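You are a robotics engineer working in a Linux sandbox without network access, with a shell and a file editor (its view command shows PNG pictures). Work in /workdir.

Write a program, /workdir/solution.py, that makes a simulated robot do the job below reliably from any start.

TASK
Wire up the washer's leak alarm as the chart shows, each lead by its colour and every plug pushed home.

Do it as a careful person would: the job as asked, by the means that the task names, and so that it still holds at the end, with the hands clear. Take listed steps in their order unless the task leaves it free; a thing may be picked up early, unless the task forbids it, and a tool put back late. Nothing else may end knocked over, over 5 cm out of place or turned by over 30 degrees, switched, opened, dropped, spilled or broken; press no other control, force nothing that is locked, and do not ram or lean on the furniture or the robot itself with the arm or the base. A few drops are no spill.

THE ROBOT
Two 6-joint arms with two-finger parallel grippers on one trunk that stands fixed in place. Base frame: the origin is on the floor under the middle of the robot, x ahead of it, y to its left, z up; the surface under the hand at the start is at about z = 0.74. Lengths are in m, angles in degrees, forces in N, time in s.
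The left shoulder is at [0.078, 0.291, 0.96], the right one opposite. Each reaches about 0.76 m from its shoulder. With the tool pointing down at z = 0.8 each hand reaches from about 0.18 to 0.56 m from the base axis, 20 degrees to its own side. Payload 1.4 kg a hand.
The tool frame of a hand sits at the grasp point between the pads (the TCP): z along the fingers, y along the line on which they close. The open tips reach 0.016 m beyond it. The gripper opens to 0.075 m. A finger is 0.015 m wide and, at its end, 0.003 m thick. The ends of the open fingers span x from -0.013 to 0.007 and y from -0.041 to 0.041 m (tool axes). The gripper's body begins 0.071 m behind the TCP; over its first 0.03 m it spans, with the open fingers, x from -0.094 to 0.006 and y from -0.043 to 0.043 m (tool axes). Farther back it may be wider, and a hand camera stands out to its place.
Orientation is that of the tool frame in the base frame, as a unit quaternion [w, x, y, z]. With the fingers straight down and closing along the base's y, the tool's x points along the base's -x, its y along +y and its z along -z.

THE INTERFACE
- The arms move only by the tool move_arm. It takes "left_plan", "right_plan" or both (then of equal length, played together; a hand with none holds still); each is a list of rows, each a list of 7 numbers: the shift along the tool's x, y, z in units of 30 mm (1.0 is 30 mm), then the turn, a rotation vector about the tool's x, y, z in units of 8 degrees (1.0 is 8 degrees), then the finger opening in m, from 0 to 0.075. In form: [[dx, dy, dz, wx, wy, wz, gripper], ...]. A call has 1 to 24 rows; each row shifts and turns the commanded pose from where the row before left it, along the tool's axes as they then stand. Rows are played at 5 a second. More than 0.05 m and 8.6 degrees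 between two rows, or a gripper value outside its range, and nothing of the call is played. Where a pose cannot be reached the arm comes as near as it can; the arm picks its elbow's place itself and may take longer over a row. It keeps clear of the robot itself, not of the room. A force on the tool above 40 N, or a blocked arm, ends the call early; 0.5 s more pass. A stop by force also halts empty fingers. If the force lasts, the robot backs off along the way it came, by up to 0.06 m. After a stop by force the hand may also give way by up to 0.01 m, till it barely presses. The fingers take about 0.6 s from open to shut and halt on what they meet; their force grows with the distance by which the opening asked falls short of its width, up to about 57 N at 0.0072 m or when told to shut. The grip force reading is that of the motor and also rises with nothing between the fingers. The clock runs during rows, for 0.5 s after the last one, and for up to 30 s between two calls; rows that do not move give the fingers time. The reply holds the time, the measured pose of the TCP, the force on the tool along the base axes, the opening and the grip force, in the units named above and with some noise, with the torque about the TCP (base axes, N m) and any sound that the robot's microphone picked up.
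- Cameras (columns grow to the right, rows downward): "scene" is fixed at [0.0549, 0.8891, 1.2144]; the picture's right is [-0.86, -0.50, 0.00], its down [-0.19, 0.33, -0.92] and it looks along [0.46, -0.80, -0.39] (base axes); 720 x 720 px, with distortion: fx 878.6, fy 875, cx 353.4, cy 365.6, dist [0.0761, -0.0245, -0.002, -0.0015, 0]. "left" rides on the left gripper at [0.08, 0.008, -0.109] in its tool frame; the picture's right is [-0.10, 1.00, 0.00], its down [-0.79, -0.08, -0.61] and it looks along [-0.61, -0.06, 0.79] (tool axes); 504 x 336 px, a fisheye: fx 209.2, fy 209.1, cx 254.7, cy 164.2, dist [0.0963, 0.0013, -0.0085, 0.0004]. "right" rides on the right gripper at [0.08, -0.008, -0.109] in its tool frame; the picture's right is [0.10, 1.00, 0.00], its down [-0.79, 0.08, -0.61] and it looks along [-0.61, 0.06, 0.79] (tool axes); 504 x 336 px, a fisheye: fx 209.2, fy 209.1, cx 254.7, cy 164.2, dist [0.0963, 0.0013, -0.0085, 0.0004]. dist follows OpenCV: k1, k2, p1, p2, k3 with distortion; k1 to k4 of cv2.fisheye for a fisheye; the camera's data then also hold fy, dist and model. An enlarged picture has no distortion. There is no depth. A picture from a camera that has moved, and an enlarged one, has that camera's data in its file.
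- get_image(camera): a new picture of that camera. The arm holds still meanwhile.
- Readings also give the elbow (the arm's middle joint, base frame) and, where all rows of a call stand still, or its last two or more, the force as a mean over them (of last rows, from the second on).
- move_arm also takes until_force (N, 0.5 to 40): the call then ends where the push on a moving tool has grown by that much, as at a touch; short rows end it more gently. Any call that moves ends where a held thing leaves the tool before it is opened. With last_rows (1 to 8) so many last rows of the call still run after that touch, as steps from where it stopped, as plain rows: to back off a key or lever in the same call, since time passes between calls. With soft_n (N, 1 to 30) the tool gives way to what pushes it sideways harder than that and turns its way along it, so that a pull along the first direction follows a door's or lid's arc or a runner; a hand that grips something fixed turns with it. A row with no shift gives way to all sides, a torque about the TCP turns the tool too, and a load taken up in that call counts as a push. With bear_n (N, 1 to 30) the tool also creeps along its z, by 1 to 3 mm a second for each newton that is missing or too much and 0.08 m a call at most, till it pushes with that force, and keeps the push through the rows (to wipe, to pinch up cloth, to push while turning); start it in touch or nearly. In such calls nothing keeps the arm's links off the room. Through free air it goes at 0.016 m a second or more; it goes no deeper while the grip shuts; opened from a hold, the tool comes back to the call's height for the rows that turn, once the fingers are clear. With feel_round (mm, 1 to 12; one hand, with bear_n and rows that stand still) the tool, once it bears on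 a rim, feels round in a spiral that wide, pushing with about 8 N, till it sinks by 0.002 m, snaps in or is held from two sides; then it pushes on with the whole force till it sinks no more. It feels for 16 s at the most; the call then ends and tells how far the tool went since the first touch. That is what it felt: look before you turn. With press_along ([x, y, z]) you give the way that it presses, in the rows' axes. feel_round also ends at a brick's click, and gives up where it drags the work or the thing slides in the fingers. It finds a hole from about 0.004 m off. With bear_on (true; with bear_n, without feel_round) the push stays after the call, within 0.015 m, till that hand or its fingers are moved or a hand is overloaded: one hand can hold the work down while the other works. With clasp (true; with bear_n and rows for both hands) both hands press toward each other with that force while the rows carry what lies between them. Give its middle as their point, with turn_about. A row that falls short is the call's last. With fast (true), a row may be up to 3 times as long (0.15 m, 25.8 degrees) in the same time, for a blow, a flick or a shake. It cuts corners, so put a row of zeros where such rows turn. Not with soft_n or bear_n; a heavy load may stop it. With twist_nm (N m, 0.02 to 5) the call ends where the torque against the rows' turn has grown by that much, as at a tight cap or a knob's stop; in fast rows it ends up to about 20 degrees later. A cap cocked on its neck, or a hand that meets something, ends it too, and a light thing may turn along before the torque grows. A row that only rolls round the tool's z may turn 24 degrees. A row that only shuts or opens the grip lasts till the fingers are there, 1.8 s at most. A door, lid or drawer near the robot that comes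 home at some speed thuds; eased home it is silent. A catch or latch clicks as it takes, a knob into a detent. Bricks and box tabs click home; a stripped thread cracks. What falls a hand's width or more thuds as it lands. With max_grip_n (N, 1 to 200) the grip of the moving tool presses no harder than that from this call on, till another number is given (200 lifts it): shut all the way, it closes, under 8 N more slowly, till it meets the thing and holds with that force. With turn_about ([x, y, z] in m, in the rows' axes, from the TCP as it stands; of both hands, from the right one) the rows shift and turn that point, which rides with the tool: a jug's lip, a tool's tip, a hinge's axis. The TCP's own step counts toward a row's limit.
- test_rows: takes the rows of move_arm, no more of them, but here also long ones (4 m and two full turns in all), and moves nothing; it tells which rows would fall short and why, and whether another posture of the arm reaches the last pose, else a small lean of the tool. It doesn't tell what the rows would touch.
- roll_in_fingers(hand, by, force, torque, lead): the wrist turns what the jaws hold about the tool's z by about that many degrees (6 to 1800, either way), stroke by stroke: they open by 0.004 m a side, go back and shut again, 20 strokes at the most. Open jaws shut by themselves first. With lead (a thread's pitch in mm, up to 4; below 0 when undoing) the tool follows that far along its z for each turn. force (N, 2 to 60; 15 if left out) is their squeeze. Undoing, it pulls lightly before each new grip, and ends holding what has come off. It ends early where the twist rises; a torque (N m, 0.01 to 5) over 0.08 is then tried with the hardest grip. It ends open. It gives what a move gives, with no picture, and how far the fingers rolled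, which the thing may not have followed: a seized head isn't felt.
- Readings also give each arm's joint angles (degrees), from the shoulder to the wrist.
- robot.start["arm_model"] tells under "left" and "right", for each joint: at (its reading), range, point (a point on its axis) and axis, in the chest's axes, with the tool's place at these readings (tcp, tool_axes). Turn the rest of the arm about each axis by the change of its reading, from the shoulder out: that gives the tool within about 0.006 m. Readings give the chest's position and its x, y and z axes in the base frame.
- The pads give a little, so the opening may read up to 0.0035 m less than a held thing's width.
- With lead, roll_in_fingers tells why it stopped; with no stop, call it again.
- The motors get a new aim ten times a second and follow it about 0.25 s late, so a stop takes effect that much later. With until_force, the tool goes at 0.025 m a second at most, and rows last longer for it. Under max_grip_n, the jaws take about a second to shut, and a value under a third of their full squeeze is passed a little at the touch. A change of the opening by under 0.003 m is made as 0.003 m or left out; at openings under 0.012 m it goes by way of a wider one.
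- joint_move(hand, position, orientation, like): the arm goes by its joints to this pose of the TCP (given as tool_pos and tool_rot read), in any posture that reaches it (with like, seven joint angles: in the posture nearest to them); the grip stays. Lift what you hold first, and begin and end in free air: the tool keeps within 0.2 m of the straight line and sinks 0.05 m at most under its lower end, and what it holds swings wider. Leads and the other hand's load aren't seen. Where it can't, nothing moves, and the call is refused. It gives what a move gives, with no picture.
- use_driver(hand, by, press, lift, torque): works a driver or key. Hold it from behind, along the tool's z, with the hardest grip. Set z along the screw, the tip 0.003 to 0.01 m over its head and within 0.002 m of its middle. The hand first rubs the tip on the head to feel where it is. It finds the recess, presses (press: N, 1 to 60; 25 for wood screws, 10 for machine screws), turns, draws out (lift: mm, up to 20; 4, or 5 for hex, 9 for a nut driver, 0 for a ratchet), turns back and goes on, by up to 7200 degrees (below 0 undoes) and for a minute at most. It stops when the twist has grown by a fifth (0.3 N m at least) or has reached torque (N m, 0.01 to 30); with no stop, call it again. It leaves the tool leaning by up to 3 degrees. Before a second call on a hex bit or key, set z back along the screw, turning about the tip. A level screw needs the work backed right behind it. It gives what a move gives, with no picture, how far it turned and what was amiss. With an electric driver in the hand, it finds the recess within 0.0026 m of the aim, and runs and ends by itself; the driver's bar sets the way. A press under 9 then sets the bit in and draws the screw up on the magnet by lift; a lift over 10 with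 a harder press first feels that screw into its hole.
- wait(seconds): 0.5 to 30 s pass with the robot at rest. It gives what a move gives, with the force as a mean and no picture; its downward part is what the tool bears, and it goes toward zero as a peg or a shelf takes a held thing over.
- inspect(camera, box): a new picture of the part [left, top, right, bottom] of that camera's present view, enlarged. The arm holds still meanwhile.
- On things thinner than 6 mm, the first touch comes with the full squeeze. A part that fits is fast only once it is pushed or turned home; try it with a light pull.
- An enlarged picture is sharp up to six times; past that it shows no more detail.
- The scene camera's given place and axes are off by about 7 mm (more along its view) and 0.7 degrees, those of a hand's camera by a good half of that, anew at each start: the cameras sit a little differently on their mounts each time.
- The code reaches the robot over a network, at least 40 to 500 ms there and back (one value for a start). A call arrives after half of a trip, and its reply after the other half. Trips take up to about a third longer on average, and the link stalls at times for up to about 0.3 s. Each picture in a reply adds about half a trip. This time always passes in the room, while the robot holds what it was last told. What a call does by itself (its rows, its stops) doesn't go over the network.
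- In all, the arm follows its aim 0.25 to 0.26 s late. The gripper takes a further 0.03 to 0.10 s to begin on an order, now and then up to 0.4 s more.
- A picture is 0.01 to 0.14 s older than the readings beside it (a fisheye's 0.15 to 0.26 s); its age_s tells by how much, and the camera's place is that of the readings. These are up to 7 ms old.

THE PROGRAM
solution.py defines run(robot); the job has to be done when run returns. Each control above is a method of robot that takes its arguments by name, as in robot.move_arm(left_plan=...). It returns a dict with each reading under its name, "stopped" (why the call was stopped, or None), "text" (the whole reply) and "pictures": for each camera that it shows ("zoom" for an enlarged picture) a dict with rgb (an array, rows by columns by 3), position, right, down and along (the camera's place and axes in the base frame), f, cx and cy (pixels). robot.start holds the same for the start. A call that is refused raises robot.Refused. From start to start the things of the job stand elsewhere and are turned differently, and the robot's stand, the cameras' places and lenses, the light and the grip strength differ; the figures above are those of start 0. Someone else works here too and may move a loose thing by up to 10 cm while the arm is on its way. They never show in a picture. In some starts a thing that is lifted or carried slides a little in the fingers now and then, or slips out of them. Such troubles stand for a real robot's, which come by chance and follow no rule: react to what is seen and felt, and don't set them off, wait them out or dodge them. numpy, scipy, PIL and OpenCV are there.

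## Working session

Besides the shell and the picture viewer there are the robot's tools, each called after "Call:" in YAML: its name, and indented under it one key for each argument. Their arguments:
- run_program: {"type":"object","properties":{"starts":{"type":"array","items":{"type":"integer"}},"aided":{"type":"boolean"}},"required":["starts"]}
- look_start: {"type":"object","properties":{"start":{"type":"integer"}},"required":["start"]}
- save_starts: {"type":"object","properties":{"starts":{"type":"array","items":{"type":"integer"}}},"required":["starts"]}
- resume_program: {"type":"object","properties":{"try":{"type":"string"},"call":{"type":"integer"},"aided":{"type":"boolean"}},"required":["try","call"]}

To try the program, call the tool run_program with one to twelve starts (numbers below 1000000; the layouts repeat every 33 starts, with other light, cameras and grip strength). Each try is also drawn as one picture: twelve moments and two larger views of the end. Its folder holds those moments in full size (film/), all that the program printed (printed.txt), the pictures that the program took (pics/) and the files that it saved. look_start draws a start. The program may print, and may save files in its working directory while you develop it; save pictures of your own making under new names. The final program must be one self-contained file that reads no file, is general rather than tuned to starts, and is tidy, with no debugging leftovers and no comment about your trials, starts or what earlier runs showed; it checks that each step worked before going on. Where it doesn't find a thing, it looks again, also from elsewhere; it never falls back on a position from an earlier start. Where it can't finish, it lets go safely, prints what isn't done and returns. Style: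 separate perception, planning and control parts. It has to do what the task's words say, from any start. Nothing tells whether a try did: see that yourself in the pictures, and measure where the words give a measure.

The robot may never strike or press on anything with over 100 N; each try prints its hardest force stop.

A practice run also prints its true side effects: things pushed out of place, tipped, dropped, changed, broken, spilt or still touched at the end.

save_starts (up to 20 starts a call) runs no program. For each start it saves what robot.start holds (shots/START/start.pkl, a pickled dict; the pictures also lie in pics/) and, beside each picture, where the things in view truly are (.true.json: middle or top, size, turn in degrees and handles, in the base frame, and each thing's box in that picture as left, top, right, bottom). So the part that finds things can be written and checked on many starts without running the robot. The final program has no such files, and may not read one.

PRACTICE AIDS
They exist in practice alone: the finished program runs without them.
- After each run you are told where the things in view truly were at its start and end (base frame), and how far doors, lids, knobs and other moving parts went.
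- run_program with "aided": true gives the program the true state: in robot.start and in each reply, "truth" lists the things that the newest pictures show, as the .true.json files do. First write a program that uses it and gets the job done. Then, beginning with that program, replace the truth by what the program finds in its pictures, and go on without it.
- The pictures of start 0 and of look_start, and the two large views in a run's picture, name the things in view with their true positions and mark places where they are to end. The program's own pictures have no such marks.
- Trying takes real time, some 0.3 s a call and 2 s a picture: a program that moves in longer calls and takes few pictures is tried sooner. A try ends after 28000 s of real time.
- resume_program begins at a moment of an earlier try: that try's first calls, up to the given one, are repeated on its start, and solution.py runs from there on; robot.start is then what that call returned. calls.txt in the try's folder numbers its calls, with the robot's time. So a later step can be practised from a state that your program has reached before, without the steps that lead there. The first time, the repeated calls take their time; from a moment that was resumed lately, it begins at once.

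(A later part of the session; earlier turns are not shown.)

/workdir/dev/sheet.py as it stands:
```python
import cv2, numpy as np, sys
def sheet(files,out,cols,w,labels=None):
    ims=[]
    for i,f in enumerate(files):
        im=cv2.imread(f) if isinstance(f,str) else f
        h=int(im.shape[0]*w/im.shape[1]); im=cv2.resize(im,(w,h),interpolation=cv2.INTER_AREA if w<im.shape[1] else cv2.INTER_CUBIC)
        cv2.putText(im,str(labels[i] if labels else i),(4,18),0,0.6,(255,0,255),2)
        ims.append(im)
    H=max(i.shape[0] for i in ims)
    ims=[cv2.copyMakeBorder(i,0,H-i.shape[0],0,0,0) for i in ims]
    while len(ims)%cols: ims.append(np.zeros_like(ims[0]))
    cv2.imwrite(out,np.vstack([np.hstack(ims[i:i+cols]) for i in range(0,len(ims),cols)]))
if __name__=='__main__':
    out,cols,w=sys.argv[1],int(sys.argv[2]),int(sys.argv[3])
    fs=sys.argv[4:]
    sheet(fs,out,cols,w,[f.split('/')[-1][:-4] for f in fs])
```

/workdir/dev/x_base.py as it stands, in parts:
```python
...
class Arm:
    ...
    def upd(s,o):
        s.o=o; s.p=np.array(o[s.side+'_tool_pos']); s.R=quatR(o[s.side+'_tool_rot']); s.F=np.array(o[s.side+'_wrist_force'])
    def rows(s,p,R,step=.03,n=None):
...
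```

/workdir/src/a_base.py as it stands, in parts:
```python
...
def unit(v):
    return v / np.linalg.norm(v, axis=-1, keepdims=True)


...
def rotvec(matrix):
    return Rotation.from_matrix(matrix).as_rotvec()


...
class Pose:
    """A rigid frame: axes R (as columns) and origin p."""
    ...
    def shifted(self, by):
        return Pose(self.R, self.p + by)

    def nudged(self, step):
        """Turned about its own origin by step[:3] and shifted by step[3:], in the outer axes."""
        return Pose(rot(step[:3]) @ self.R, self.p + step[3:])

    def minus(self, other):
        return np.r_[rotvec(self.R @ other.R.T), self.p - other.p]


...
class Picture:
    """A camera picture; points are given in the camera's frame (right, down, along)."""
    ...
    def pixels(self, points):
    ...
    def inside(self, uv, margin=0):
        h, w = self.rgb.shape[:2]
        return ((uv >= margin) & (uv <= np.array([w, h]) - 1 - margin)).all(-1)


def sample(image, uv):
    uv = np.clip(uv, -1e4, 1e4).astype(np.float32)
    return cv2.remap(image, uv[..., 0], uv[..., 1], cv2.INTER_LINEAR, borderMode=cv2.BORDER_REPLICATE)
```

View /workdir/view/a.png

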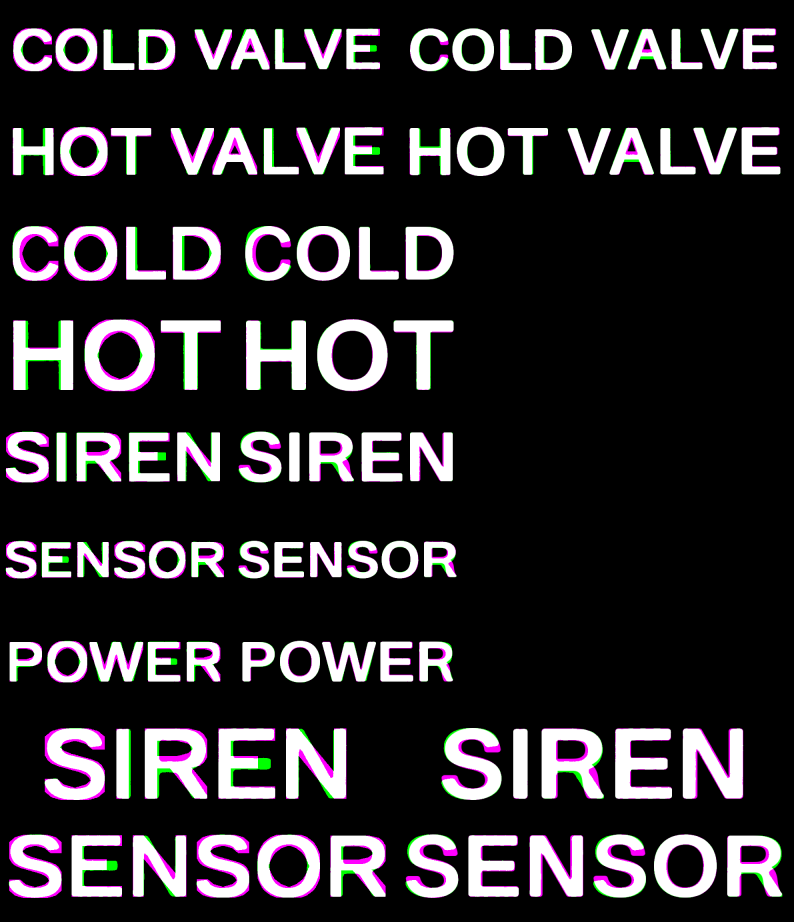

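```bash
cd /workdir; cat > src/b_model.py <<'E'
# ======================================================================================
# What the things look like (sizes in mm)
# ======================================================================================
# Board frame: x into the front faces, y to the left along the row, z up; the origin is
# the controller's middle socket.

Socket = namedtuple("Socket", "y bore label text_z text_height letters face ink")
SOCKETS = {
    "cold valve": Socket(220.37, 2.2, "COLDVALVE", 22.3, 6.5, [
        (-25.9, 6.0), (-19.05, 6.5), (-12.45, 4.9), (-6.5, 5.8), (2.3, 5.8), (8.1, 6.0), (14.35, 4.9),
        (19.45, 5.9), (25.75, 5.3)], 110, 200),
    "hot valve": Socket(140.95, 2.2, "HOTVALVE", 22.37, 7.5, [
        (-25.8, 6.4), (-17.9, 7.4), (-10.55, 6.3), (-1.0, 6.8), (5.7, 7.0), (12.95, 5.5), (18.75, 6.9),
        (25.9, 6.0)], 110, 200),
    "controller cold": Socket(78.6, 2.2, "COLD", 22.42, 8.5, [
        (-13.0, 7.8), (-4.1, 8.4), (4.6, 6.2), (12.55, 7.5)], 205, 60),
    "controller hot": Socket(39.35, 2.2, "HOT", 22.5, 11.0, [(-11.45, 9.3), (0.5, 11.0), (11.6, 9.4)], 205, 60),
    "controller siren": Socket(0.0, 2.2, "SIREN", 22.6, 7.8, [
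        (-13.95, 6.7), (-8.6, 1.6), (-2.75, 7.1), (5.1, 6.4), (12.85, 6.7)], 205, 60),
    "controller sensor": Socket(-39.4, 2.2, "SENSOR", 22.56, 5.8, [
        (-14.95, 4.9), (-9.4, 4.6), (-3.65, 4.9), (2.05, 4.9), (7.95, 5.7), (14.25, 5.1)], 205, 60),
    "controller power": Socket(-79.0, 3.15, "POWER", 22.62, 6.3, [
        (-14.15, 5.1), (-7.7, 6.2), (-0.05, 8.5), (7.45, 5.1), (13.7, 5.4)], 205, 60),
    "siren": Socket(-141.35, 2.2, "SIREN", 22.7, 11.0, [
        (-19.35, 9.5), (-11.65, 2.3), (-3.45, 9.9), (7.6, 9.0), (18.4, 9.4)], 135, 60),
    "battery": Socket(-218.6, 3.15, "BATTERY", 22.6, 9.1, [
        (-25.15, 8.0), (-16.0, 8.6), (-8.3, 7.8), (-0.3, 7.8), (8.0, 7.5), (16.95, 8.2), (25.4, 8.0)], 62, 200),
    "sensor": Socket(-296.0, 2.2, "SENSOR", 22.7, 9.8, [
        (-25.55, 8.3), (-15.85, 7.9), (-6.05, 8.3), (3.75, 8.3), (14.1, 9.8), (24.95, 8.7)], 215, 60),
}

# Plug frame: x along the pin, the origin in the middle of the body's front.
BODY_RADIUS, BODY_LENGTH = 6.9, 26.0
PLUG_PROFILE = [(0.0, 6.1), (-0.7, 6.9), (-24.6, 6.9), (-25.6, 6.5), (-26.0, 5.6)]
RELIEF_PROFILE = [(-26.0, 4.1), (-36.0, 2.7)]
PIN_LENGTH = {"blue": 14.0, "red": 14.0, "yellow": 14.0, "green": 14.0, "black": 10.0}


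E
cat > src/c_face.py <<'E'
# ======================================================================================
# Perception: the board's front
# ======================================================================================

FACE_SCALE = 4.0  # pixels per mm in straightened views of the front


def draw_letter(letter, width, height):
    """A bold sans-serif capital that fills a box of this many pixels."""
    thin = np.zeros((400, 400), np.uint8)
    cv2.putText(thin, letter, (40, 330), cv2.FONT_HERSHEY_SIMPLEX, 11, 255, 1)
    x, y, w, h = cv2.boundingRect(thin)
    rows, columns = np.nonzero(thin)
    pen = int(height * 0.19) | 1
    bold = np.zeros((height, width), np.uint8)
    bold[((rows - y) / (h - 1) * (height - pen) + pen // 2).round().astype(int),
         ((columns - x) / max(w - 1, 1) * max(width - pen, 0) + min(pen, width) // 2).round().astype(int)] = 1
    return cv2.dilate(bold, np.ones((pen, pen), np.uint8))


def face_marks():
    """The letters and holes of the front: name, place (y, z in mm) and a small grey template."""
    fine, marks = 6, []
    scale = FACE_SCALE * fine

    def shrink(image):
        return cv2.GaussianBlur(cv2.resize(image.astype(np.float32), None, fx=1 / fine, fy=1 / fine,
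                                           interpolation=cv2.INTER_AREA), (0, 0), 0.7)

    def canvas(half_width, half_height):
        return np.zeros([(2 * int(half * FACE_SCALE) + 1) * fine for half in (half_height, half_width)])

    for name, socket in SOCKETS.items():
        for letter, (offset, width) in zip(socket.label, socket.letters):
            if letter == "I":
                continue
            ink = canvas(width / 2 + 0.5, socket.text_height / 2 + 1.2)
            w, h = 2 * round(width * scale / 2), 2 * round(socket.text_height * scale / 2)
            top, left = (ink.shape[0] - h) // 2, (ink.shape[1] - w) // 2
            ink[top:top + h, left:left + w] = draw_letter(letter, w, h)
            marks.append((letter, (socket.y - offset, socket.text_z), shrink(ink * (socket.ink - socket.face))))
        hole = canvas(socket.bore + 1.8, socket.bore + 1.8)
        radius = np.hypot(*(np.indices(hole.shape) - (len(hole) - 1) / 2)) / scale
        grey = np.where(radius < socket.bore, 55, np.where(radius < socket.bore + 0.65, 165, socket.face))
        marks.append((name, (socket.y, 0.0), shrink(grey)))
    return marks


MARKS = face_marks()
MARK_PLACES = np.array([(0.0, *place) for _, place, _ in MARKS]) * MM


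def peak_offset(before, at, after):
    return float(np.clip(0.5 * (before - after) / min(before - 2 * at + after, -1e-6), -1, 1))


def match_marks(picture, board, window, peaks, least):
    """Looks for each mark within window mm of where the board's pose (in the camera) puts it.

    Returns the marks' numbers and the places on the front (y, z in mm) where they were seen.
    """
    grey = cv2.cvtColor(picture.rgb, cv2.COLOR_RGB2GRAY).astype(np.float32)
    numbers, places = [], []
    shown = picture.inside(picture.pixels(board(MARK_PLACES)), 4 if peaks == 1 else -40)
    for number in np.flatnonzero(shown):
        _, (y, z), template = MARKS[number]
        reach = int(window * FACE_SCALE)
        rows, columns = (np.arange(-(n // 2 + reach), n // 2 + reach + 1) / FACE_SCALE for n in template.shape)
        grid = np.stack(np.broadcast_arrays(0.0, y - columns[None], z - rows[:, None]), -1) * MM
        score = cv2.matchTemplate(sample(grey, picture.pixels(board(grid))), template, cv2.TM_CCOEFF_NORMED)
        for _ in range(peaks):
            _, best, _, (u, v) = cv2.minMaxLoc(score)
            if best < least:
                break
            if 0 < u < 2 * reach and 0 < v < 2 * reach:
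                numbers.append(number)
                places.append((y - (u - reach + peak_offset(*score[v, u - 1:u + 2])) / FACE_SCALE,
                               z - (v - reach + peak_offset(*score[v - 1:v + 2, u])) / FACE_SCALE))
            cv2.circle(score, (u, v), int(3 * FACE_SCALE), 0.0, -1)
    return np.array(numbers, int), np.array(places).reshape(-1, 2)


def agreeing(numbers, places):
    """Which matches fit one small shift, turn and change of scale of the whole front."""
    model = MARK_PLACES[numbers, 1:] @ [1, 1j] / MM
    seen = places @ [1, 1j]
    i, j = np.nonzero((model[:, None] - model[None]).real > 12)
    gain = (seen[i] - seen[j]) / (model[i] - model[j])
    fair = (np.abs(np.abs(gain) - 1) < 0.17) & (np.abs(np.angle(gain)) < 0.14)
    if not fair.any():
        return np.zeros(len(numbers), bool)
    i, gain = i[fair][:4000], gain[fair][:4000]
    miss = np.abs(gain[:, None] * (model[None] - model[i, None]) + seen[i, None] - seen[None])
    return miss[np.argmax(np.clip(1 - (miss / 2.0) ** 2, 0, 1).sum(1))] < 2.0


FaceFit = namedtuple("FaceFit", "board information marks error")


def locate_face(pictures, board, window=25.0, turn_doubt=0.06):
    """The board's pose in the camera, from pictures taken at one place and a guess of it.

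    The information matrix is for a turn about the board's origin and a shift, in the camera's axes.
    Returns None where too little of the front is recognised.
    """
    guess = board
    for step, reach in enumerate((window, 2.5, 1.2)):
        points, seen, owners, names = [], [], [], []
        for picture in pictures[:1] if step == 0 else pictures:
            numbers, places = match_marks(picture, board, reach, *((3, 0.62) if step == 0 else (1, 0.76)))
            if step == 0 and len(numbers):
                keep = agreeing(numbers, places)
                numbers, places = numbers[keep], places[keep]
            points.append(MARK_PLACES[numbers])
            seen.append(picture.pixels(board(np.c_[np.zeros(len(places)), places] * MM)))
            owners.append(picture)
            names += [MARKS[n][0] for n in numbers]
        if len(names) < 5:
            return None
        noise = 1.0 if step == 0 else 0.25
        weights = np.repeat([2.0 if name in SOCKETS else 1.0 for name in names], 2) / noise

        def misses(change, start=board):
            pose = start.nudged(change)
            return np.concatenate([(o.pixels(pose(p)) - s).ravel() / (0.6 + o.focal[0] / 1500)
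                                   for o, p, s in zip(owners, points, seen)]) * weights

        def cost(change, start=board):
            miss = misses(change)
            return np.r_[miss / (1 + (miss / 1.5) ** 2) ** 0.25, start.nudged(change).minus(guess)[:3] / turn_doubt]

        fit = least_squares(cost, np.zeros(6), x_scale=[0.01] * 3 + [0.001] * 3, method="lm")
        good = (np.abs(misses(fit.x)).reshape(-1, 2) < 4).all(1)
        board = board.nudged(fit.x)
    if good.sum() < 6 or good.mean() < 0.6:
        return None
    slopes = fit.jac[:-3][np.repeat(good, 2)]
    return FaceFit(board, slopes.T @ slopes, [name for name, ok in zip(names, good) if ok],
                   float(np.sqrt(np.mean(misses(fit.x)[np.repeat(good, 2)] ** 2))))


E
cat > dev/lib.py <<'E'
import glob,pickle,sys,time
exec(''.join(open(f).read() for f in sorted(glob.glob('/workdir/src/*.py'))))
np.set_printoptions(precision=4, suppress=True, linewidth=170)
sys.path.insert(0,'/workdir/dev')
from sheet import sheet
def bgr(im): return cv2.cvtColor(np.ascontiguousarray(im),cv2.COLOR_RGB2BGR)
def ypr(R): return Rotation.from_matrix(R).as_euler('ZYX',degrees=True).round(2)
E
cat > dev/t3.py <<'E'
from lib import *
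L=pickle.load(open('runs/005_start0/log.pkl','rb'))
B0=Pose(rot([0,0,.02]),[.49,.055,.774])
def test(ps):
    ps=[Picture(p['pictures']['zoom']) for p in ps]
    t=time.time(); f=locate_face(ps,ps[0].read.inv@B0)
    if f is None: print('none'); return
    T=ps[0].read@f.board; C=np.linalg.inv(f.information+1e-6*np.eye(6))
    print(ypr(T.R),T.p,len(f.marks),round(f.error,2),'sd deg',np.degrees(np.sqrt(np.diag(C)[:3])).round(2),round(time.time()-t,2))
for i in range(7): test([L[f'm{i}']]); test([L[f'm{i}'],L[f'z{i}']])
L=pickle.load(open('runs/007_start0/log.pkl','rb')); test([L['d']]); test([L['d'],L['c']])
E
python3 dev/t3.py
```

```text
[3.01 3.46 0.32] [0.4852 0.0562 0.768 ] 19 0.41 sd deg [0.22 0.15 0.07] 0.16
[2.97 3.39 0.36] [0.485  0.0562 0.768 ] 29 0.94 sd deg [0.19 0.12 0.05] 0.14
[2.88 3.53 1.12] [0.4833 0.0555 0.7678] 28 0.59 sd deg [0.16 0.04 0.02] 0.16
[2.81 3.62 1.09] [0.4831 0.0556 0.768 ] 36 0.8 sd deg [0.16 0.03 0.02] 0.17
[2.79 2.96 1.7 ] [0.4824 0.0557 0.7709] 30 0.66 sd deg [0.14 0.04 0.02] 0.19
[2.77 2.98 1.7 ] [0.4824 0.0557 0.7709] 39 1.02 sd deg [0.12 0.03 0.02] 0.17
[2.63 2.81 2.  ] [0.4816 0.0555 0.7752] 28 0.75 sd deg [0.15 0.05 0.03] 0.14
[2.57 2.78 1.97] [0.4816 0.0555 0.7752] 41 1.19 sd deg [0.13 0.04 0.02] 0.16
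[-0.42  3.17 -0.92] [0.4764 0.0493 0.7684] 16 0.84 sd deg [0.14 0.08 0.06] 0.12
[-0.51  3.22 -0.99] [0.4768 0.0493 0.7682] 21 1.04 sd deg [0.13 0.07 0.05] 0.14
[-0.48  2.55 -1.21] [0.4767 0.0486 0.7698] 18 0.79 sd deg [0.12 0.05 0.04] 0.13
[-0.56  2.66 -1.27] [0.4768 0.0487 0.7697] 23 1.11 sd deg [0.11 0.04 0.03] 0.14
[-0.43  2.29 -1.29] [0.4763 0.0486 0.7727] 23 0.62 sd deg [0.12 0.05 0.04] 0.13
[-0.57  2.28 -1.38] [0.4764 0.0486 0.7727] 30 1.08 sd deg [0.11 0.05 0.03] 0.15
[2.89 3.63 1.08] [0.4861 0.0562 0.7694] 13 0.51 sd deg [0.29 0.19 0.04] 0.08
[2.89 3.63 1.08] [0.4861 0.0562 0.7694] 13 0.51 sd deg [0.29 0.19 0.04] 0.08
```

```bash
cd /workdir; cat > dev/t4.py <<'E'
from lib import *
import json
rows={}
for i in range(33):
    st=pickle.load(open(f'shots/{i}/start.pkl','rb'))
    for c in ('scene','left','right'):
        P=Picture(st['pictures'][c]); X,Y=np.meshgrid(np.linspace(.28,.5,30),np.linspace(-.55,.55,90))
        uv=P.pixels(P.read.inv(np.stack([X,Y,0*X+.74],-1))); px=sample(P.rgb,uv)[P.inside(uv)].astype(float)
        px=px[px.sum(1)>np.percentile(px.sum(1),45)]; tab=np.median(px,0); rows.setdefault('table',[]).append(tab)
        im=np.clip(P.rgb*(np.array([205,190,155])/tab),0,255).astype('uint8'); hsv=cv2.cvtColor(im.astype('f')/255,cv2.COLOR_RGB2HSV)
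        for t in json.load(open(f'shots/{i}/pics/000_{c}.true.json'))['things']:
            if 'plug' not in t['name']: continue
            l,tp,r,b=t['box']; h=hsv[max(tp,0):b,max(l,0):r].reshape(-1,3)
            if len(h)<150: continue
            k=h[:,2] if 'black' in t['name'] else -h[:,1]
            h=h[np.argsort(k)[:len(h)//6]].copy(); h[:,0]=(h[:,0]+60)%360-60
            rows.setdefault(t['name'],[]).append(np.median(h,0))
for k,v in rows.items(): print(k,len(v)); print(np.percentile(v,[0,5,20,50,80,95,100],axis=0).T.round(2))
E
python3 dev/t4.py
```

```text
Traceback (most recent call last):
  File "/workdir/dev/t4.py", line 13, in <module>
    l,tp,r,b=t['box']; h=hsv[max(tp,0):b,max(l,0):r].reshape(-1,3)
             ~^^^^^^^
KeyError: 'box'
```

```bash
cd /workdir; sed -i "s/if 'plug' not in t\['name'\]: continue/if 'plug' not in t['name'] or 'box' not in t: continue/" dev/t4.py; python3 dev/t4.py
```

```text
table 99
[[173.  186.8 194.6 207.  219.  232.  255. ]
 [162.5 172.7 184.6 194.  205.  217.  255. ]
 [138.  144.  159.  167.  182.  192.1 255. ]]
blue plug 165
[[ 47.52 216.36 217.42 218.4  219.56 221.23 224.21]
 [  0.36   0.51   0.57   0.61   0.64   0.66   0.71]
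 [  0.35   0.48   0.54   0.57   0.6    0.62   0.78]]
red plug 93
[[ 3.52  3.77  4.06  4.56  5.57  6.47 20.69]
 [ 0.49  0.73  0.76  0.78  0.8   0.8   0.82]
 [ 0.48  0.57  0.62  0.66  0.71  0.74  0.75]]
yellow plug 171
[[42.93 43.95 45.38 46.87 47.73 48.46 53.92]
 [ 0.72  0.76  0.79  0.82  0.84  0.87  0.89]
 [ 0.56  0.71  0.76  0.81  0.84  0.86  0.88]]
green plug 164
[[ 47.32 113.23 120.87 124.8  126.86 128.64 130.91]
 [  0.37   0.52   0.55   0.58   0.6    0.62   0.68]
 [  0.29   0.44   0.49   0.53   0.57   0.59   0.66]]
black plug 78
[[31.43 33.1  35.   36.92 40.   44.02 57.27]
 [ 0.18  0.2   0.24  0.28  0.34  0.41  0.45]
 [ 0.12  0.14  0.16  0.18  0.2   0.22  0.26]]
```

```bash
cd /workdir; cat > src/d_plug.py <<'E'
# ======================================================================================
# Perception: colours, plugs and fingers
# ======================================================================================

TABLE_COLOUR = np.array([205.0, 190.0, 155.0])
HUES = {"blue": (220, 30, 0.30), "green": (128, 38, 0.28), "red": (2, 13, 0.50), "yellow": (47, 9, 0.58)}


def ramp(value, middle, width):
    return np.clip(0.5 + (value - middle) / width, 0, 1)


def likeness(rgb, colour):
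    """How much (0 to 1) white-balanced pixels look like a lead of this colour."""
    hue, saturation, value = np.moveaxis(cv2.cvtColor(rgb.astype(np.float32) / 255, cv2.COLOR_RGB2HSV), -1, 0)
    if colour == "black":
        return ramp(-value, -0.36, 0.14) * ramp(-saturation * value, -0.15, 0.06)
    middle, spread, least = HUES[colour]
    off = np.abs((hue - middle + 180) % 360 - 180)
    return ramp(-off, -spread, 6) * ramp(saturation, least, 0.16) * ramp(value, 0.28 if colour == "yellow" else 0.1, 0.1)


def find_edges(picture, colour, uv, normals, reach):
    """Along each outward normal, how far off (pixels) the colour's region ends, and whether it does."""
    step, side = 0.5, 8
    along = np.arange(-reach - side * step, reach + side * step + 0.01, step)
    tangents = normals[:, ::-1] * [1, -1]
    line = uv[:, None] + along[None, :, None] * normals[:, None]
    rgb = np.mean([sample(picture.balanced, line + k * tangents[:, None]) for k in (-1, 0, 1)], 0)
    total = np.cumsum(np.pad(likeness(rgb, colour), ((0, 0), (1, 0))), 1)
    at = np.arange(side, len(along) - side)
    drop = ((total[:, at] - total[:, at - side]) - (total[:, at + side + 1] - total[:, at + 1])) / side
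    rough = at[np.argmax(drop - 0.15 * np.abs(along[at]) / reach, 1)]
    slope = np.linalg.norm(np.gradient(cv2.GaussianBlur(rgb, (7, 1), 1.2), axis=1), axis=2)
    near = rough[:, None] + np.arange(-4, 5)
    strength = np.take_along_axis(slope, near, 1)
    strength = np.maximum(strength - 0.6 * strength.max(1, keepdims=True), 0) + 1e-9
    offsets = (strength * along[near]).sum(1) / strength.sum(1)
    return offsets, (drop.max(1) > 0.45) & picture.inside(uv, 5)


def rim(picture, plug, profile):
    """The outline of a turned part: points in the plug's frame, their outward normals, and its polygon."""
    angles = np.linspace(0, 2 * np.pi, 60, endpoint=False)
    points = np.array([(s, r * np.cos(a), r * np.sin(a)) for s, r in profile for a in angles]) * MM
    uv = picture.pixels(plug(points)).astype(np.float32)
    order = cv2.convexHull(uv, returnPoints=False)[:, 0]
    order = np.r_[order, order[0]]
    length = np.r_[0, np.cumsum(np.linalg.norm(np.diff(uv[order], axis=0), axis=1))]

    def resample(values, where):
        return np.column_stack([np.interp(where % length[-1], length, column) for column in values[order].T])

    where = np.linspace(0, length[-1], 100 if profile is PLUG_PROFILE else 40, endpoint=False)
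    normals = unit((resample(uv, where + 1) - resample(uv, where - 1))[:, ::-1] * [1, -1])
    normals *= np.sign(((resample(uv, where) - uv.mean(0)) * normals).sum(1, keepdims=True))
    return resample(points, where), normals, uv[order]


def plug_outline(picture, plug):
    """Where a plug in this pose (in the camera) would stand out from its background."""
    def clear_of(polygon, points):
        return np.array([cv2.pointPolygonTest(polygon, tuple(p), True) < -2 for p in picture.pixels(plug(points))])

    body, body_normals, body_polygon = rim(picture, plug, PLUG_PROFILE)
    relief, relief_normals, _ = rim(picture, plug, RELIEF_PROFILE)
    tail = rim(picture, plug, [RELIEF_PROFILE[0], (-36.0, 3.3), (-60.0, 5.0)])[2]
    keep_body = clear_of(tail, body)
    keep_relief = clear_of(body_polygon, relief) & (relief[:, 0] > -35.5 * MM)
    return np.r_[body[keep_body], relief[keep_relief]], np.r_[body_normals[keep_body], relief_normals[keep_relief]]


PlugFit = namedtuple("PlugFit", "pose front rear seen")


def fit_plug(picture, colour, guess, prior, visible=None, reaches=(4.0, 2.0, 1.0, 0.6)):
    """Fits the plug's outline to the picture; prior gives further residuals for a pose.

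    Tells also which share of the front end, of the rear end and of the whole outline was matched.
    """
    plug = guess
    for reach in reaches:
        points, normals = plug_outline(picture, plug)
        if visible is not None:
            keep = visible(plug(points))
            points, normals = points[keep], normals[keep]
        if len(points) < 12:
            return PlugFit(plug, 0.0, 0.0, 0.0)
        per_mm = picture.focal[0] * MM / plug.p[2]
        uv = picture.pixels(plug(points))
        offsets, found = find_edges(picture, colour, uv, normals, max(reach * per_mm, 2.0))
        target = uv + offsets[:, None] * normals
        noise = max(0.2 * per_mm, 0.7) * max(reach, 1.0)

        def moved(change, start=plug):
            return Pose(start.R @ rot([0, *change[:2]]), start.p + change[2:])

        def misses(change):
            return ((picture.pixels(moved(change)(points)) - target) * normals).sum(1) / noise

        def cost(change):
            miss = misses(change)[found]
            return np.r_[0.5 * miss / np.sqrt(1 + (miss / 2) ** 2), prior(moved(change)), change / 0.3]

        change = least_squares(cost, np.zeros(5), x_scale=[0.02] * 2 + [0.001] * 3, method="lm").x
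        good = found & (np.abs(misses(change)) < 2.2)
        plug = moved(change)
    front, rear = points[:, 0] > -1.5 * MM, (points[:, 0] < -24 * MM) & (points[:, 0] > -26.1 * MM)
    return PlugFit(plug, *(float(good[part].sum() / max(part.sum(), 1)) for part in (front, rear)), float(good.mean()))


E
cat >> dev/lib.py <<'E'
def draw_plug(P,plug,im=None,col=(0,255,255),k=2):
    im=cv2.resize(bgr(P.rgb),None,fx=k,fy=k,interpolation=cv2.INTER_CUBIC) if im is None else im
    pts,_=plug_outline(P,plug)
    for u in P.pixels(plug(pts)): cv2.circle(im,tuple(((u+.5)*k*16-8).round().astype(int)),16,col,-1,cv2.LINE_AA,4)
    u=P.pixels(plug([.014,0,0])); cv2.drawMarker(im,tuple(((u+.5)*k).astype(int)),(255,0,255),cv2.MARKER_CROSS,10)
    return im
E
cat > dev/t5.py <<'E'
from lib import *
L6=pickle.load(open('runs/006_start0/log.pkl','rb')); L7=pickle.load(open('runs/007_start0/log.pkl','rb'))
cam=Pose(Rotation.from_matrix(np.array([[-0.10, 1.00, 0.00],[-0.79, -0.08, -0.61],[-0.61, -0.06, 0.79]]).T).as_matrix(),[0.08, 0.008, -0.109])
ims=[]
def go(o,g,prior):
    P=Picture(o['pictures']['zoom']); P.balanced=P.rgb.astype('f'); t=time.time()
    f=fit_plug(P,'blue',g(P),prior,reaches=(8,4,2,1,.6)); T=P.read@f.pose; Tt=cam@f.pose
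    print(T.p,ypr(T.R),'tool',Tt.p*1000,Tt.R[:,0],np.round(f[1:],2),round(time.time()-t,2)); ims.append(draw_plug(P,f.pose)); return f
nop=lambda p: []
go(L6['a'],lambda P:P.read.inv@Pose(rot([0,0,-.15]),[.369,.204,.742]),nop)
f=go(L6['b'],lambda P:P.read.inv@Pose(rot([0,0,-.15]),[.369,.204,.742]),nop)
g=f.pose.shifted([-.004,0,0])
for k in 'abcd': g=go(L7[k],lambda P:g,nop).pose
sheet(ims,'view/a.png',3,660)
E
python3 dev/t5.py
```

```text
[0.3635 0.1995 0.7429] [-6.89  1.28  0.1 ] tool [14.1454  2.0539 59.3858] [-0.852   0.0285  0.5227] [1. 1. 1.] 0.03
[0.3651 0.1977 0.7428] [-7.07  1.31 -0.18] tool [-13.423   -0.5788  14.8129] [-0.852   0.027   0.5229] [0.42 1.   0.56] 0.03
[0.3761 0.1897 0.7391] [-13.39  -9.07  -0.42] tool [-25.6015 -11.3491  25.9049] [-0.9311 -0.0826  0.3552] [0.24 0.69 0.42] 0.06
[0.3618 0.1941 0.7819] [-13.39 -12.65  -0.5 ] tool [-20.8229 -10.697   16.3708] [-0.9548 -0.0811  0.2861] [0.21 0.41 0.46] 0.08
[0.4664 0.265  0.7853] [ 2.85 -2.55 -1.4 ] tool [-20.8894  -8.2389  21.7422] [-0.8812  0.0072  0.4727] [0.7  0.95 0.59] 0.05
[0.4714 0.2617 0.784 ] [-3.24 -7.49 -0.97] tool [-24.438  -11.6105  25.3377] [-0.9144 -0.0982  0.3927] [0.23 0.81 0.54] 0.09
```

View /workdir/view/a.png

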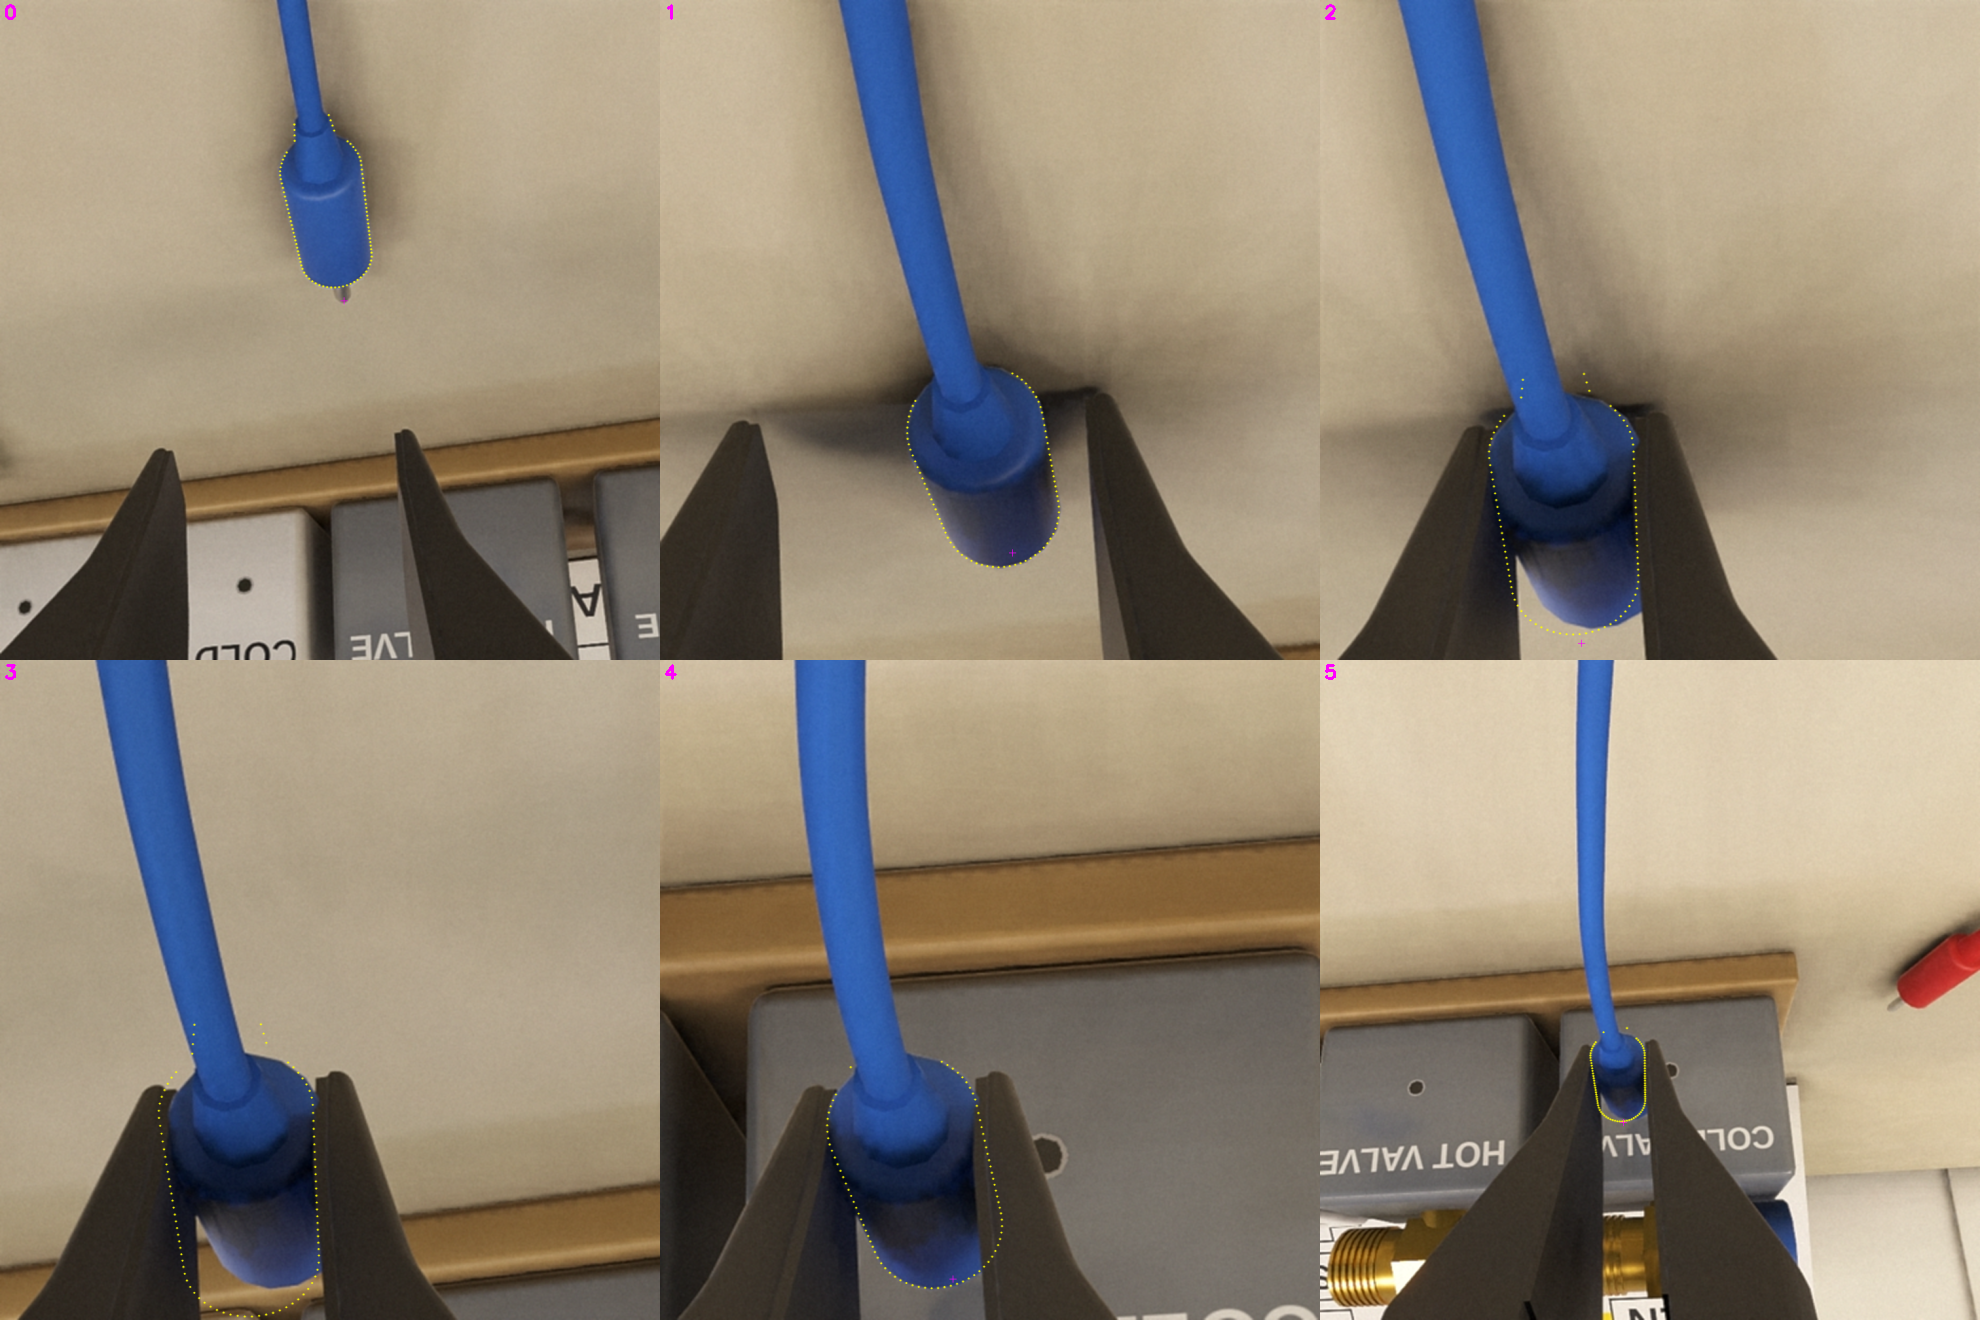

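```bash
cd /workdir; cat > dev/t6.py <<'E'
from lib import *
L5=pickle.load(open('runs/005_start0/log.pkl','rb'));L6=pickle.load(open('runs/006_start0/log.pkl','rb'));L4=pickle.load(open('runs/004_start0/log.pkl','rb'))
def qR(q): return Rotation.from_quat([*q[1:],q[0]]).as_matrix()
for side in ('left','right'):
    ms=[]
    for i in range(33):
        st=pickle.load(open(f'shots/{i}/start.pkl','rb')); T=Pose(qR(st[side+'_tool_rot']),st[side+'_tool_pos']); m=T.inv@Picture(st['pictures'][side]).read; ms.append(np.r_[rotvec(m.R),m.p])
    print(side,np.mean(ms,0).round(5).tolist(),np.std(ms,0))
    if side=='left': m=np.mean(ms,0); cam=Pose(rot(m[:3]),m[3:])
def contour(o):
    P=Picture(o['pictures']['zoom']); g=cv2.resize(cv2.GaussianBlur(P.rgb.max(2),(0,0),.6),None,fx=4,fy=4,interpolation=cv2.INTER_CUBIC)
    m=cv2.morphologyEx((g<115).astype('uint8'),cv2.MORPH_OPEN,np.ones((5,5)))
    cs=[c[:,0] for c in cv2.findContours(m,0,1)[0] if len(c)>600]; uv=(np.vstack(cs)+.5)/4-.5
    return np.c_[(uv-P.centre)/P.focal,np.ones(len(uv))]@cam.R.T
from PIL import Image
data=[(contour(L5['fc']),0),(contour(L6['a']),35),(contour(L5['m2']),75),(contour(L4['e']),20)]
for dy in ([-.0,.007,0],):
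  im=np.full((900,1500,3),255,'uint8')
  for (d,w),col in zip(data,[(0,0,255),(0,160,0),(255,0,0),(0,0,0)]):
    c=cam.p+dy; p=(c+d*((.006-c[0])/d[:,:1]))*1000
    for s,off in ((1,1100),(-1,400)):
        q=p[p[:,1]*s>0]; 
        for y,z in q[:,1:]: cv2.circle(im,(int(off+(y-s*w/2)*16),int(500-z*16)),0,col)
  for z in range(-25,30,5): cv2.line(im,(0,500-z*16),(1500,500-z*16),(220,220,220)); cv2.putText(im,str(z),(0,500-z*16),0,.5,(0,0,0))
  for off in (400,1100):
    for y in range(-20,21,5): cv2.line(im,(off+y*16,0),(off+y*16,900),(220,220,220) if y else (120,120,120))
cv2.imwrite('view/a.png',im)
E
python3 dev/t6.py
```

```text
left [-0.49641, -0.54702, 1.60155, 0.08015, 0.00768, -0.10859] [0.0014 0.001  0.0012 0.0009 0.0009 0.0003]
right [-0.53362, -0.48378, 1.41581, 0.08006, -0.00792, -0.11002] [0.0015 0.0012 0.0013 0.0004 0.0004 0.0002]
```

View /workdir/view/a.png

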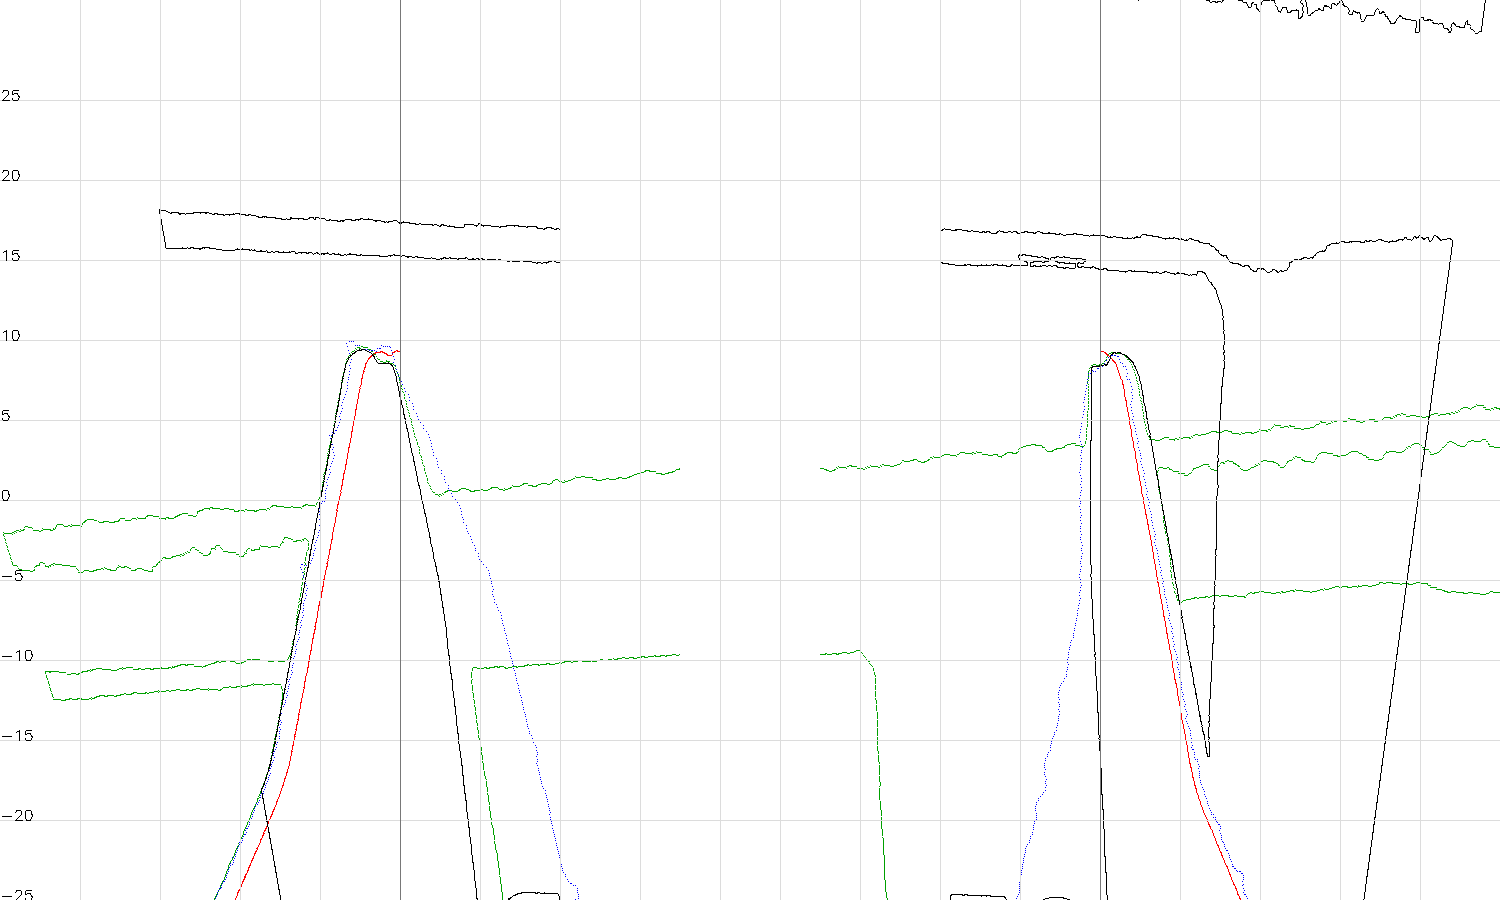

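```bash
cd /workdir; python3 - <<'E'
s=open('src/b_model.py').read()
s=s.rstrip('\n')+'''

# Tool frame: the outer edge of a finger's back, as (thickness, z), and its side view, as (x, z).
FINGER_BACK = 6.0
FINGER_EDGE = [(2.75, 14.0), (7.5, -10.5), (12.5, -21.0)]
FINGER_SIDE = [(6.0, 16.0), (-5.5, 16.0), (-43.0, -29.0), (-94.0, -50.0), (-94.0, -71.0), (6.0, -71.0)]


'''
open('src/b_model.py','w').write(s)
E
cat >> src/d_plug.py <<'E'
def fit_fingers(picture, tool, opening):
    """The tool's true pose in the camera, from the outline of the open fingers; None if it is not plain."""
    corners = np.array(FINGER_EDGE)
    edge = np.vstack([np.linspace(a, b, n)[1:-1] for a, b, n in zip(corners, corners[1:], (22, 12))])
    outward = np.gradient(edge, axis=0)[:, ::-1] * [-1, 1]
    edge, outward = np.r_[edge, [(1.6, 16.0)] * 3], np.r_[unit(outward), [(0.0, 1.0)] * 3]
    points = np.array([(FINGER_BACK, s * (opening / MM / 2 + y), z) for s in (1, -1) for y, z in edge]) * MM
    outward = np.array([(0.0, s * y, z) for s in (1, -1) for y, z in outward]) * MM
    for reach in (10.0, 5.0, 2.5, 1.0, 0.7):
        uv = picture.pixels(tool(points))
        along = unit(picture.pixels(tool(points + np.cross(outward, [1, 0, 0]))) - uv)
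        normals = along[:, ::-1] * [1, -1]
        normals *= np.sign(((picture.pixels(tool(points + outward)) - uv) * normals).sum(1, keepdims=True))
        per_mm = picture.focal[0] * MM / tool.p[2]
        offsets, found = find_edges(picture, "black", uv, normals, reach * per_mm)

        def misses(shift, start=tool):
            return (((picture.pixels(start(points) + shift) - uv) * normals).sum(1) - offsets) / per_mm

        shift = least_squares(lambda s: np.r_[misses(s)[found] / (0.15 * reach), s / 0.02], np.zeros(3),
                              loss="cauchy", x_scale=MM).x
        good = found & (np.abs(misses(shift)) < 0.4)
        tool = tool.shifted(shift)
    return tool if good.reshape(2, -1).mean(1).min() > 0.6 else None


def between_fingers(picture, tool, points):
    """Which points (camera frame) of a held plug are seen free of the fingers."""
    eye, spots = tool.inv.p, tool.inv(points)
    back = eye + (spots - eye) * ((FINGER_BACK * MM - eye[0]) / (spots[:, :1] - eye[0]))
    gap = (BODY_RADIUS - 1.2) * MM
    covered = (spots[:, 0] < FINGER_BACK * MM) & (back[:, 2] < 17 * MM) & (np.abs(back[:, 1]) > gap)
    return ~covered & (np.abs(spots[:, 1]) < gap)


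def held_pose(x, z, pitch):
    """A plug between the pads: its body's middle at x, z (tool frame), its pin at this angle from -x towards z."""
    axis = np.array([-np.cos(pitch), 0.0, np.sin(pitch)])
    return Pose(np.column_stack([axis, [0, 1, 0], np.cross(axis, [0, 1, 0])]),
                np.array([x, 0.0, z]) + axis * BODY_LENGTH / 2 * MM)


def fit_held(picture, colour, tool, guess, spread=1.0):
    """The pose (tool frame) of a plug in the shut fingers, from its two ends.

    The fingers shade it, so the ends are found as sharp changes of colour of the right shape.
    """
    smooth = cv2.GaussianBlur(np.sqrt(picture.balanced / 255) * 255, (0, 0), 1.0)
    slopes = [cv2.Sobel(smooth, cv2.CV_32F, dx, 1 - dx) / 8 for dx in (1, 0)]
    own = cv2.GaussianBlur(np.maximum(likeness(picture.balanced, colour), 0.7 * likeness(picture.balanced, "black")),
                           (0, 0), 1.5)
    middle = guess([-BODY_LENGTH / 2 * MM, 0, 0])
    start = np.array([middle[0], middle[2], np.arctan2(guess.R[2, 0], -guess.R[0, 0])])
    sight = unit(middle - tool.inv.p)[[0, 2]]
    per_mm = picture.focal[0] * MM / tool(middle)[2]

    def pose_of(v):
        across, deeper, turn, sideways = v
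        x, z = start[:2] + deeper * sight + across * np.array([-sight[1], sight[0]])
        return held_pose(x, z, start[2] + turn).shifted([0, sideways, 0])

    def outline(v):
        plug = tool @ pose_of(v)
        points, normals = plug_outline(picture, plug)
        ends = (points[:, 0] > -0.8 * MM) | ((points[:, 0] < -24.5 * MM) & (points[:, 0] > -26.1 * MM))
        keep = ends & between_fingers(picture, tool, plug(points))
        return points[keep], normals[keep], picture.pixels(plug(points[keep]))

    def edginess(uv, normals):
        slope = sum(sample(s, uv) * normals[..., k, None] for k, s in enumerate(slopes))
        drop = sample(own, uv - 3 * normals) - sample(own, uv + 3 * normals)
        return np.sqrt(np.minimum(np.linalg.norm(slope, axis=2), 25) / 25) * np.clip(0.55 + 0.7 * drop, 0.1, 1)

    best, best_score = None, -1.0
    shifts = np.arange(-7 * spread, 7 * spread + 0.01, 0.25) * MM
    for turn in np.radians(np.arange(-15 * spread, 15 * spread + 0.01, 1.0)):
        points, normals, uv = outline((0, 0, turn, 0))
        front = points[:, 0] > -10 * MM
        if min(front.sum(), (~front).sum()) < 3:
            continue
        motion = (picture.pixels((tool @ pose_of((MM, 0, turn, 0)))(points)) - uv) / MM
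        value = edginess(uv + shifts[:, None, None] * motion, normals[None])
        score = value[:, front].mean(1) + value[:, ~front].mean(1) - (shifts / 0.03) ** 2 - (turn / 1.2) ** 2
        if score.max() > best_score:
            best, best_score = np.array([shifts[score.argmax()], 0, turn, 0]), score.max()
    if best is None:
        return PlugFit(guess, 0.0, 0.0, 0.0)
    for reach in (0.7, 0.5, 0.4):
        points, normals, uv = outline(best)
        along = np.linspace(-reach, reach, 21) * per_mm
        value = edginess(uv[None] + along[:, None, None] * normals[None], normals[None])
        found = value.max(0) > 0.2
        sharp = np.linalg.norm(sum(sample(s, uv[None] + along[:, None, None] * normals[None]) * normals[:, k, None]
                                   for k, s in enumerate(slopes)), axis=2) * (value > 0.6 * value.max(0))
        sharp = np.maximum(sharp - 0.75 * sharp.max(0), 0) + 1e-9
        target = uv + ((sharp * along[:, None]).sum(0) / sharp.sum(0))[:, None] * normals

        def misses(v):
            return ((picture.pixels((tool @ pose_of(v))(points)) - target) * normals).sum(1) / per_mm

        def cost(v):
            miss = misses(v)[found] / 0.2
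            return np.r_[0.5 * miss / np.sqrt(1 + (miss / 2) ** 2), v / [0.01, 0.001 * spread, 0.3, 0.0004]]

        best = least_squares(cost, best, x_scale=[MM, MM, 0.02, MM], method="lm").x
    good, front = found & (np.abs(misses(best)) < 0.3), points[:, 0] > -10 * MM
    return PlugFit(pose_of(best), *(float(good[part].sum() / max(part.sum(), 1)) for part in (front, ~front)),
                   float(best_score / 2))


E
cat > dev/t5.py <<'E'
from lib import *
L6=pickle.load(open('runs/006_start0/log.pkl','rb')); L7=pickle.load(open('runs/007_start0/log.pkl','rb')); L5=pickle.load(open('runs/005_start0/log.pkl','rb'))
cam=Pose(rot([-0.49641, -0.54702, 1.60155]),[0.08015, 0.00768, -0.10859])
camr=Pose(rot([-0.53362, -0.48378, 1.41581]),[0.08006, -0.00792, -0.11002])
def pic(o):
    P=Picture(o['pictures']['zoom']); P.balanced=P.rgb.astype('f'); return P
for o,w,c in ((L5['m5'],.075,camr),(L5['m4'],.075,camr),(L6['b'],.035,cam),(L5['m2'],.075,cam),(L5['m0'],.075,cam),(L6['a'],.035,cam)):
    T=fit_fingers(pic(o),c.inv,w); print(None if T is None else (T.inv.p-c.p)*1000)
ims=[]
P=pic(L6['b']); f=fit_plug(P,'blue',P.read.inv@Pose(rot([0,0,-.12]),[.365,.198,.743]),lambda p:[]); g=T.inv@f.pose; print(g.p,g.R[:,0])
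g=g.shifted([.003,0,.002])
for k in 'abcd':
    P=pic(L7[k]); t=time.time(); f=fit_held(P,'blue',T,g); print(f.pose.p*1000,f.pose([.014,0,0])*1000,np.degrees(np.arcsin(f.pose.R[2,0])),np.round(f[1:],2),time.time()-t); ims.append(draw_plug(P,T@f.pose))
sheet(ims,'view/a.png',2,800)
E
python3 dev/t5.py
```

```text
[-6.6839  1.7099 11.6519]
[-6.7278  1.6883 11.7482]
None
[-0.1052  7.9226  7.4474]
[-0.0891  7.906   7.3049]
[-0.9548  7.579   9.4109]
[-0.014   0.0044  0.0233] [-0.8578 -0.0798  0.5078]
[-14.711    0.2783  23.4209] [-26.3334   0.2783  31.2262] 33.88410062666679 [1.   1.   0.63] 0.10132074356079102
[-14.6893   0.2097  23.4071] [-26.2765   0.2097  31.2643] 34.140776760529796 [1.   1.   0.86] 0.1052098274230957
[-14.7107   0.2489  23.4633] [-26.2467   0.2489  31.3955] 34.51282398092113 [1.  1.  0.7] 0.09530091285705566
[-14.5153   0.2109  23.634 ] [-25.9656   0.2109  31.6894] 35.12689665659314 [1.  1.  0.8] 0.0889134407043457
```

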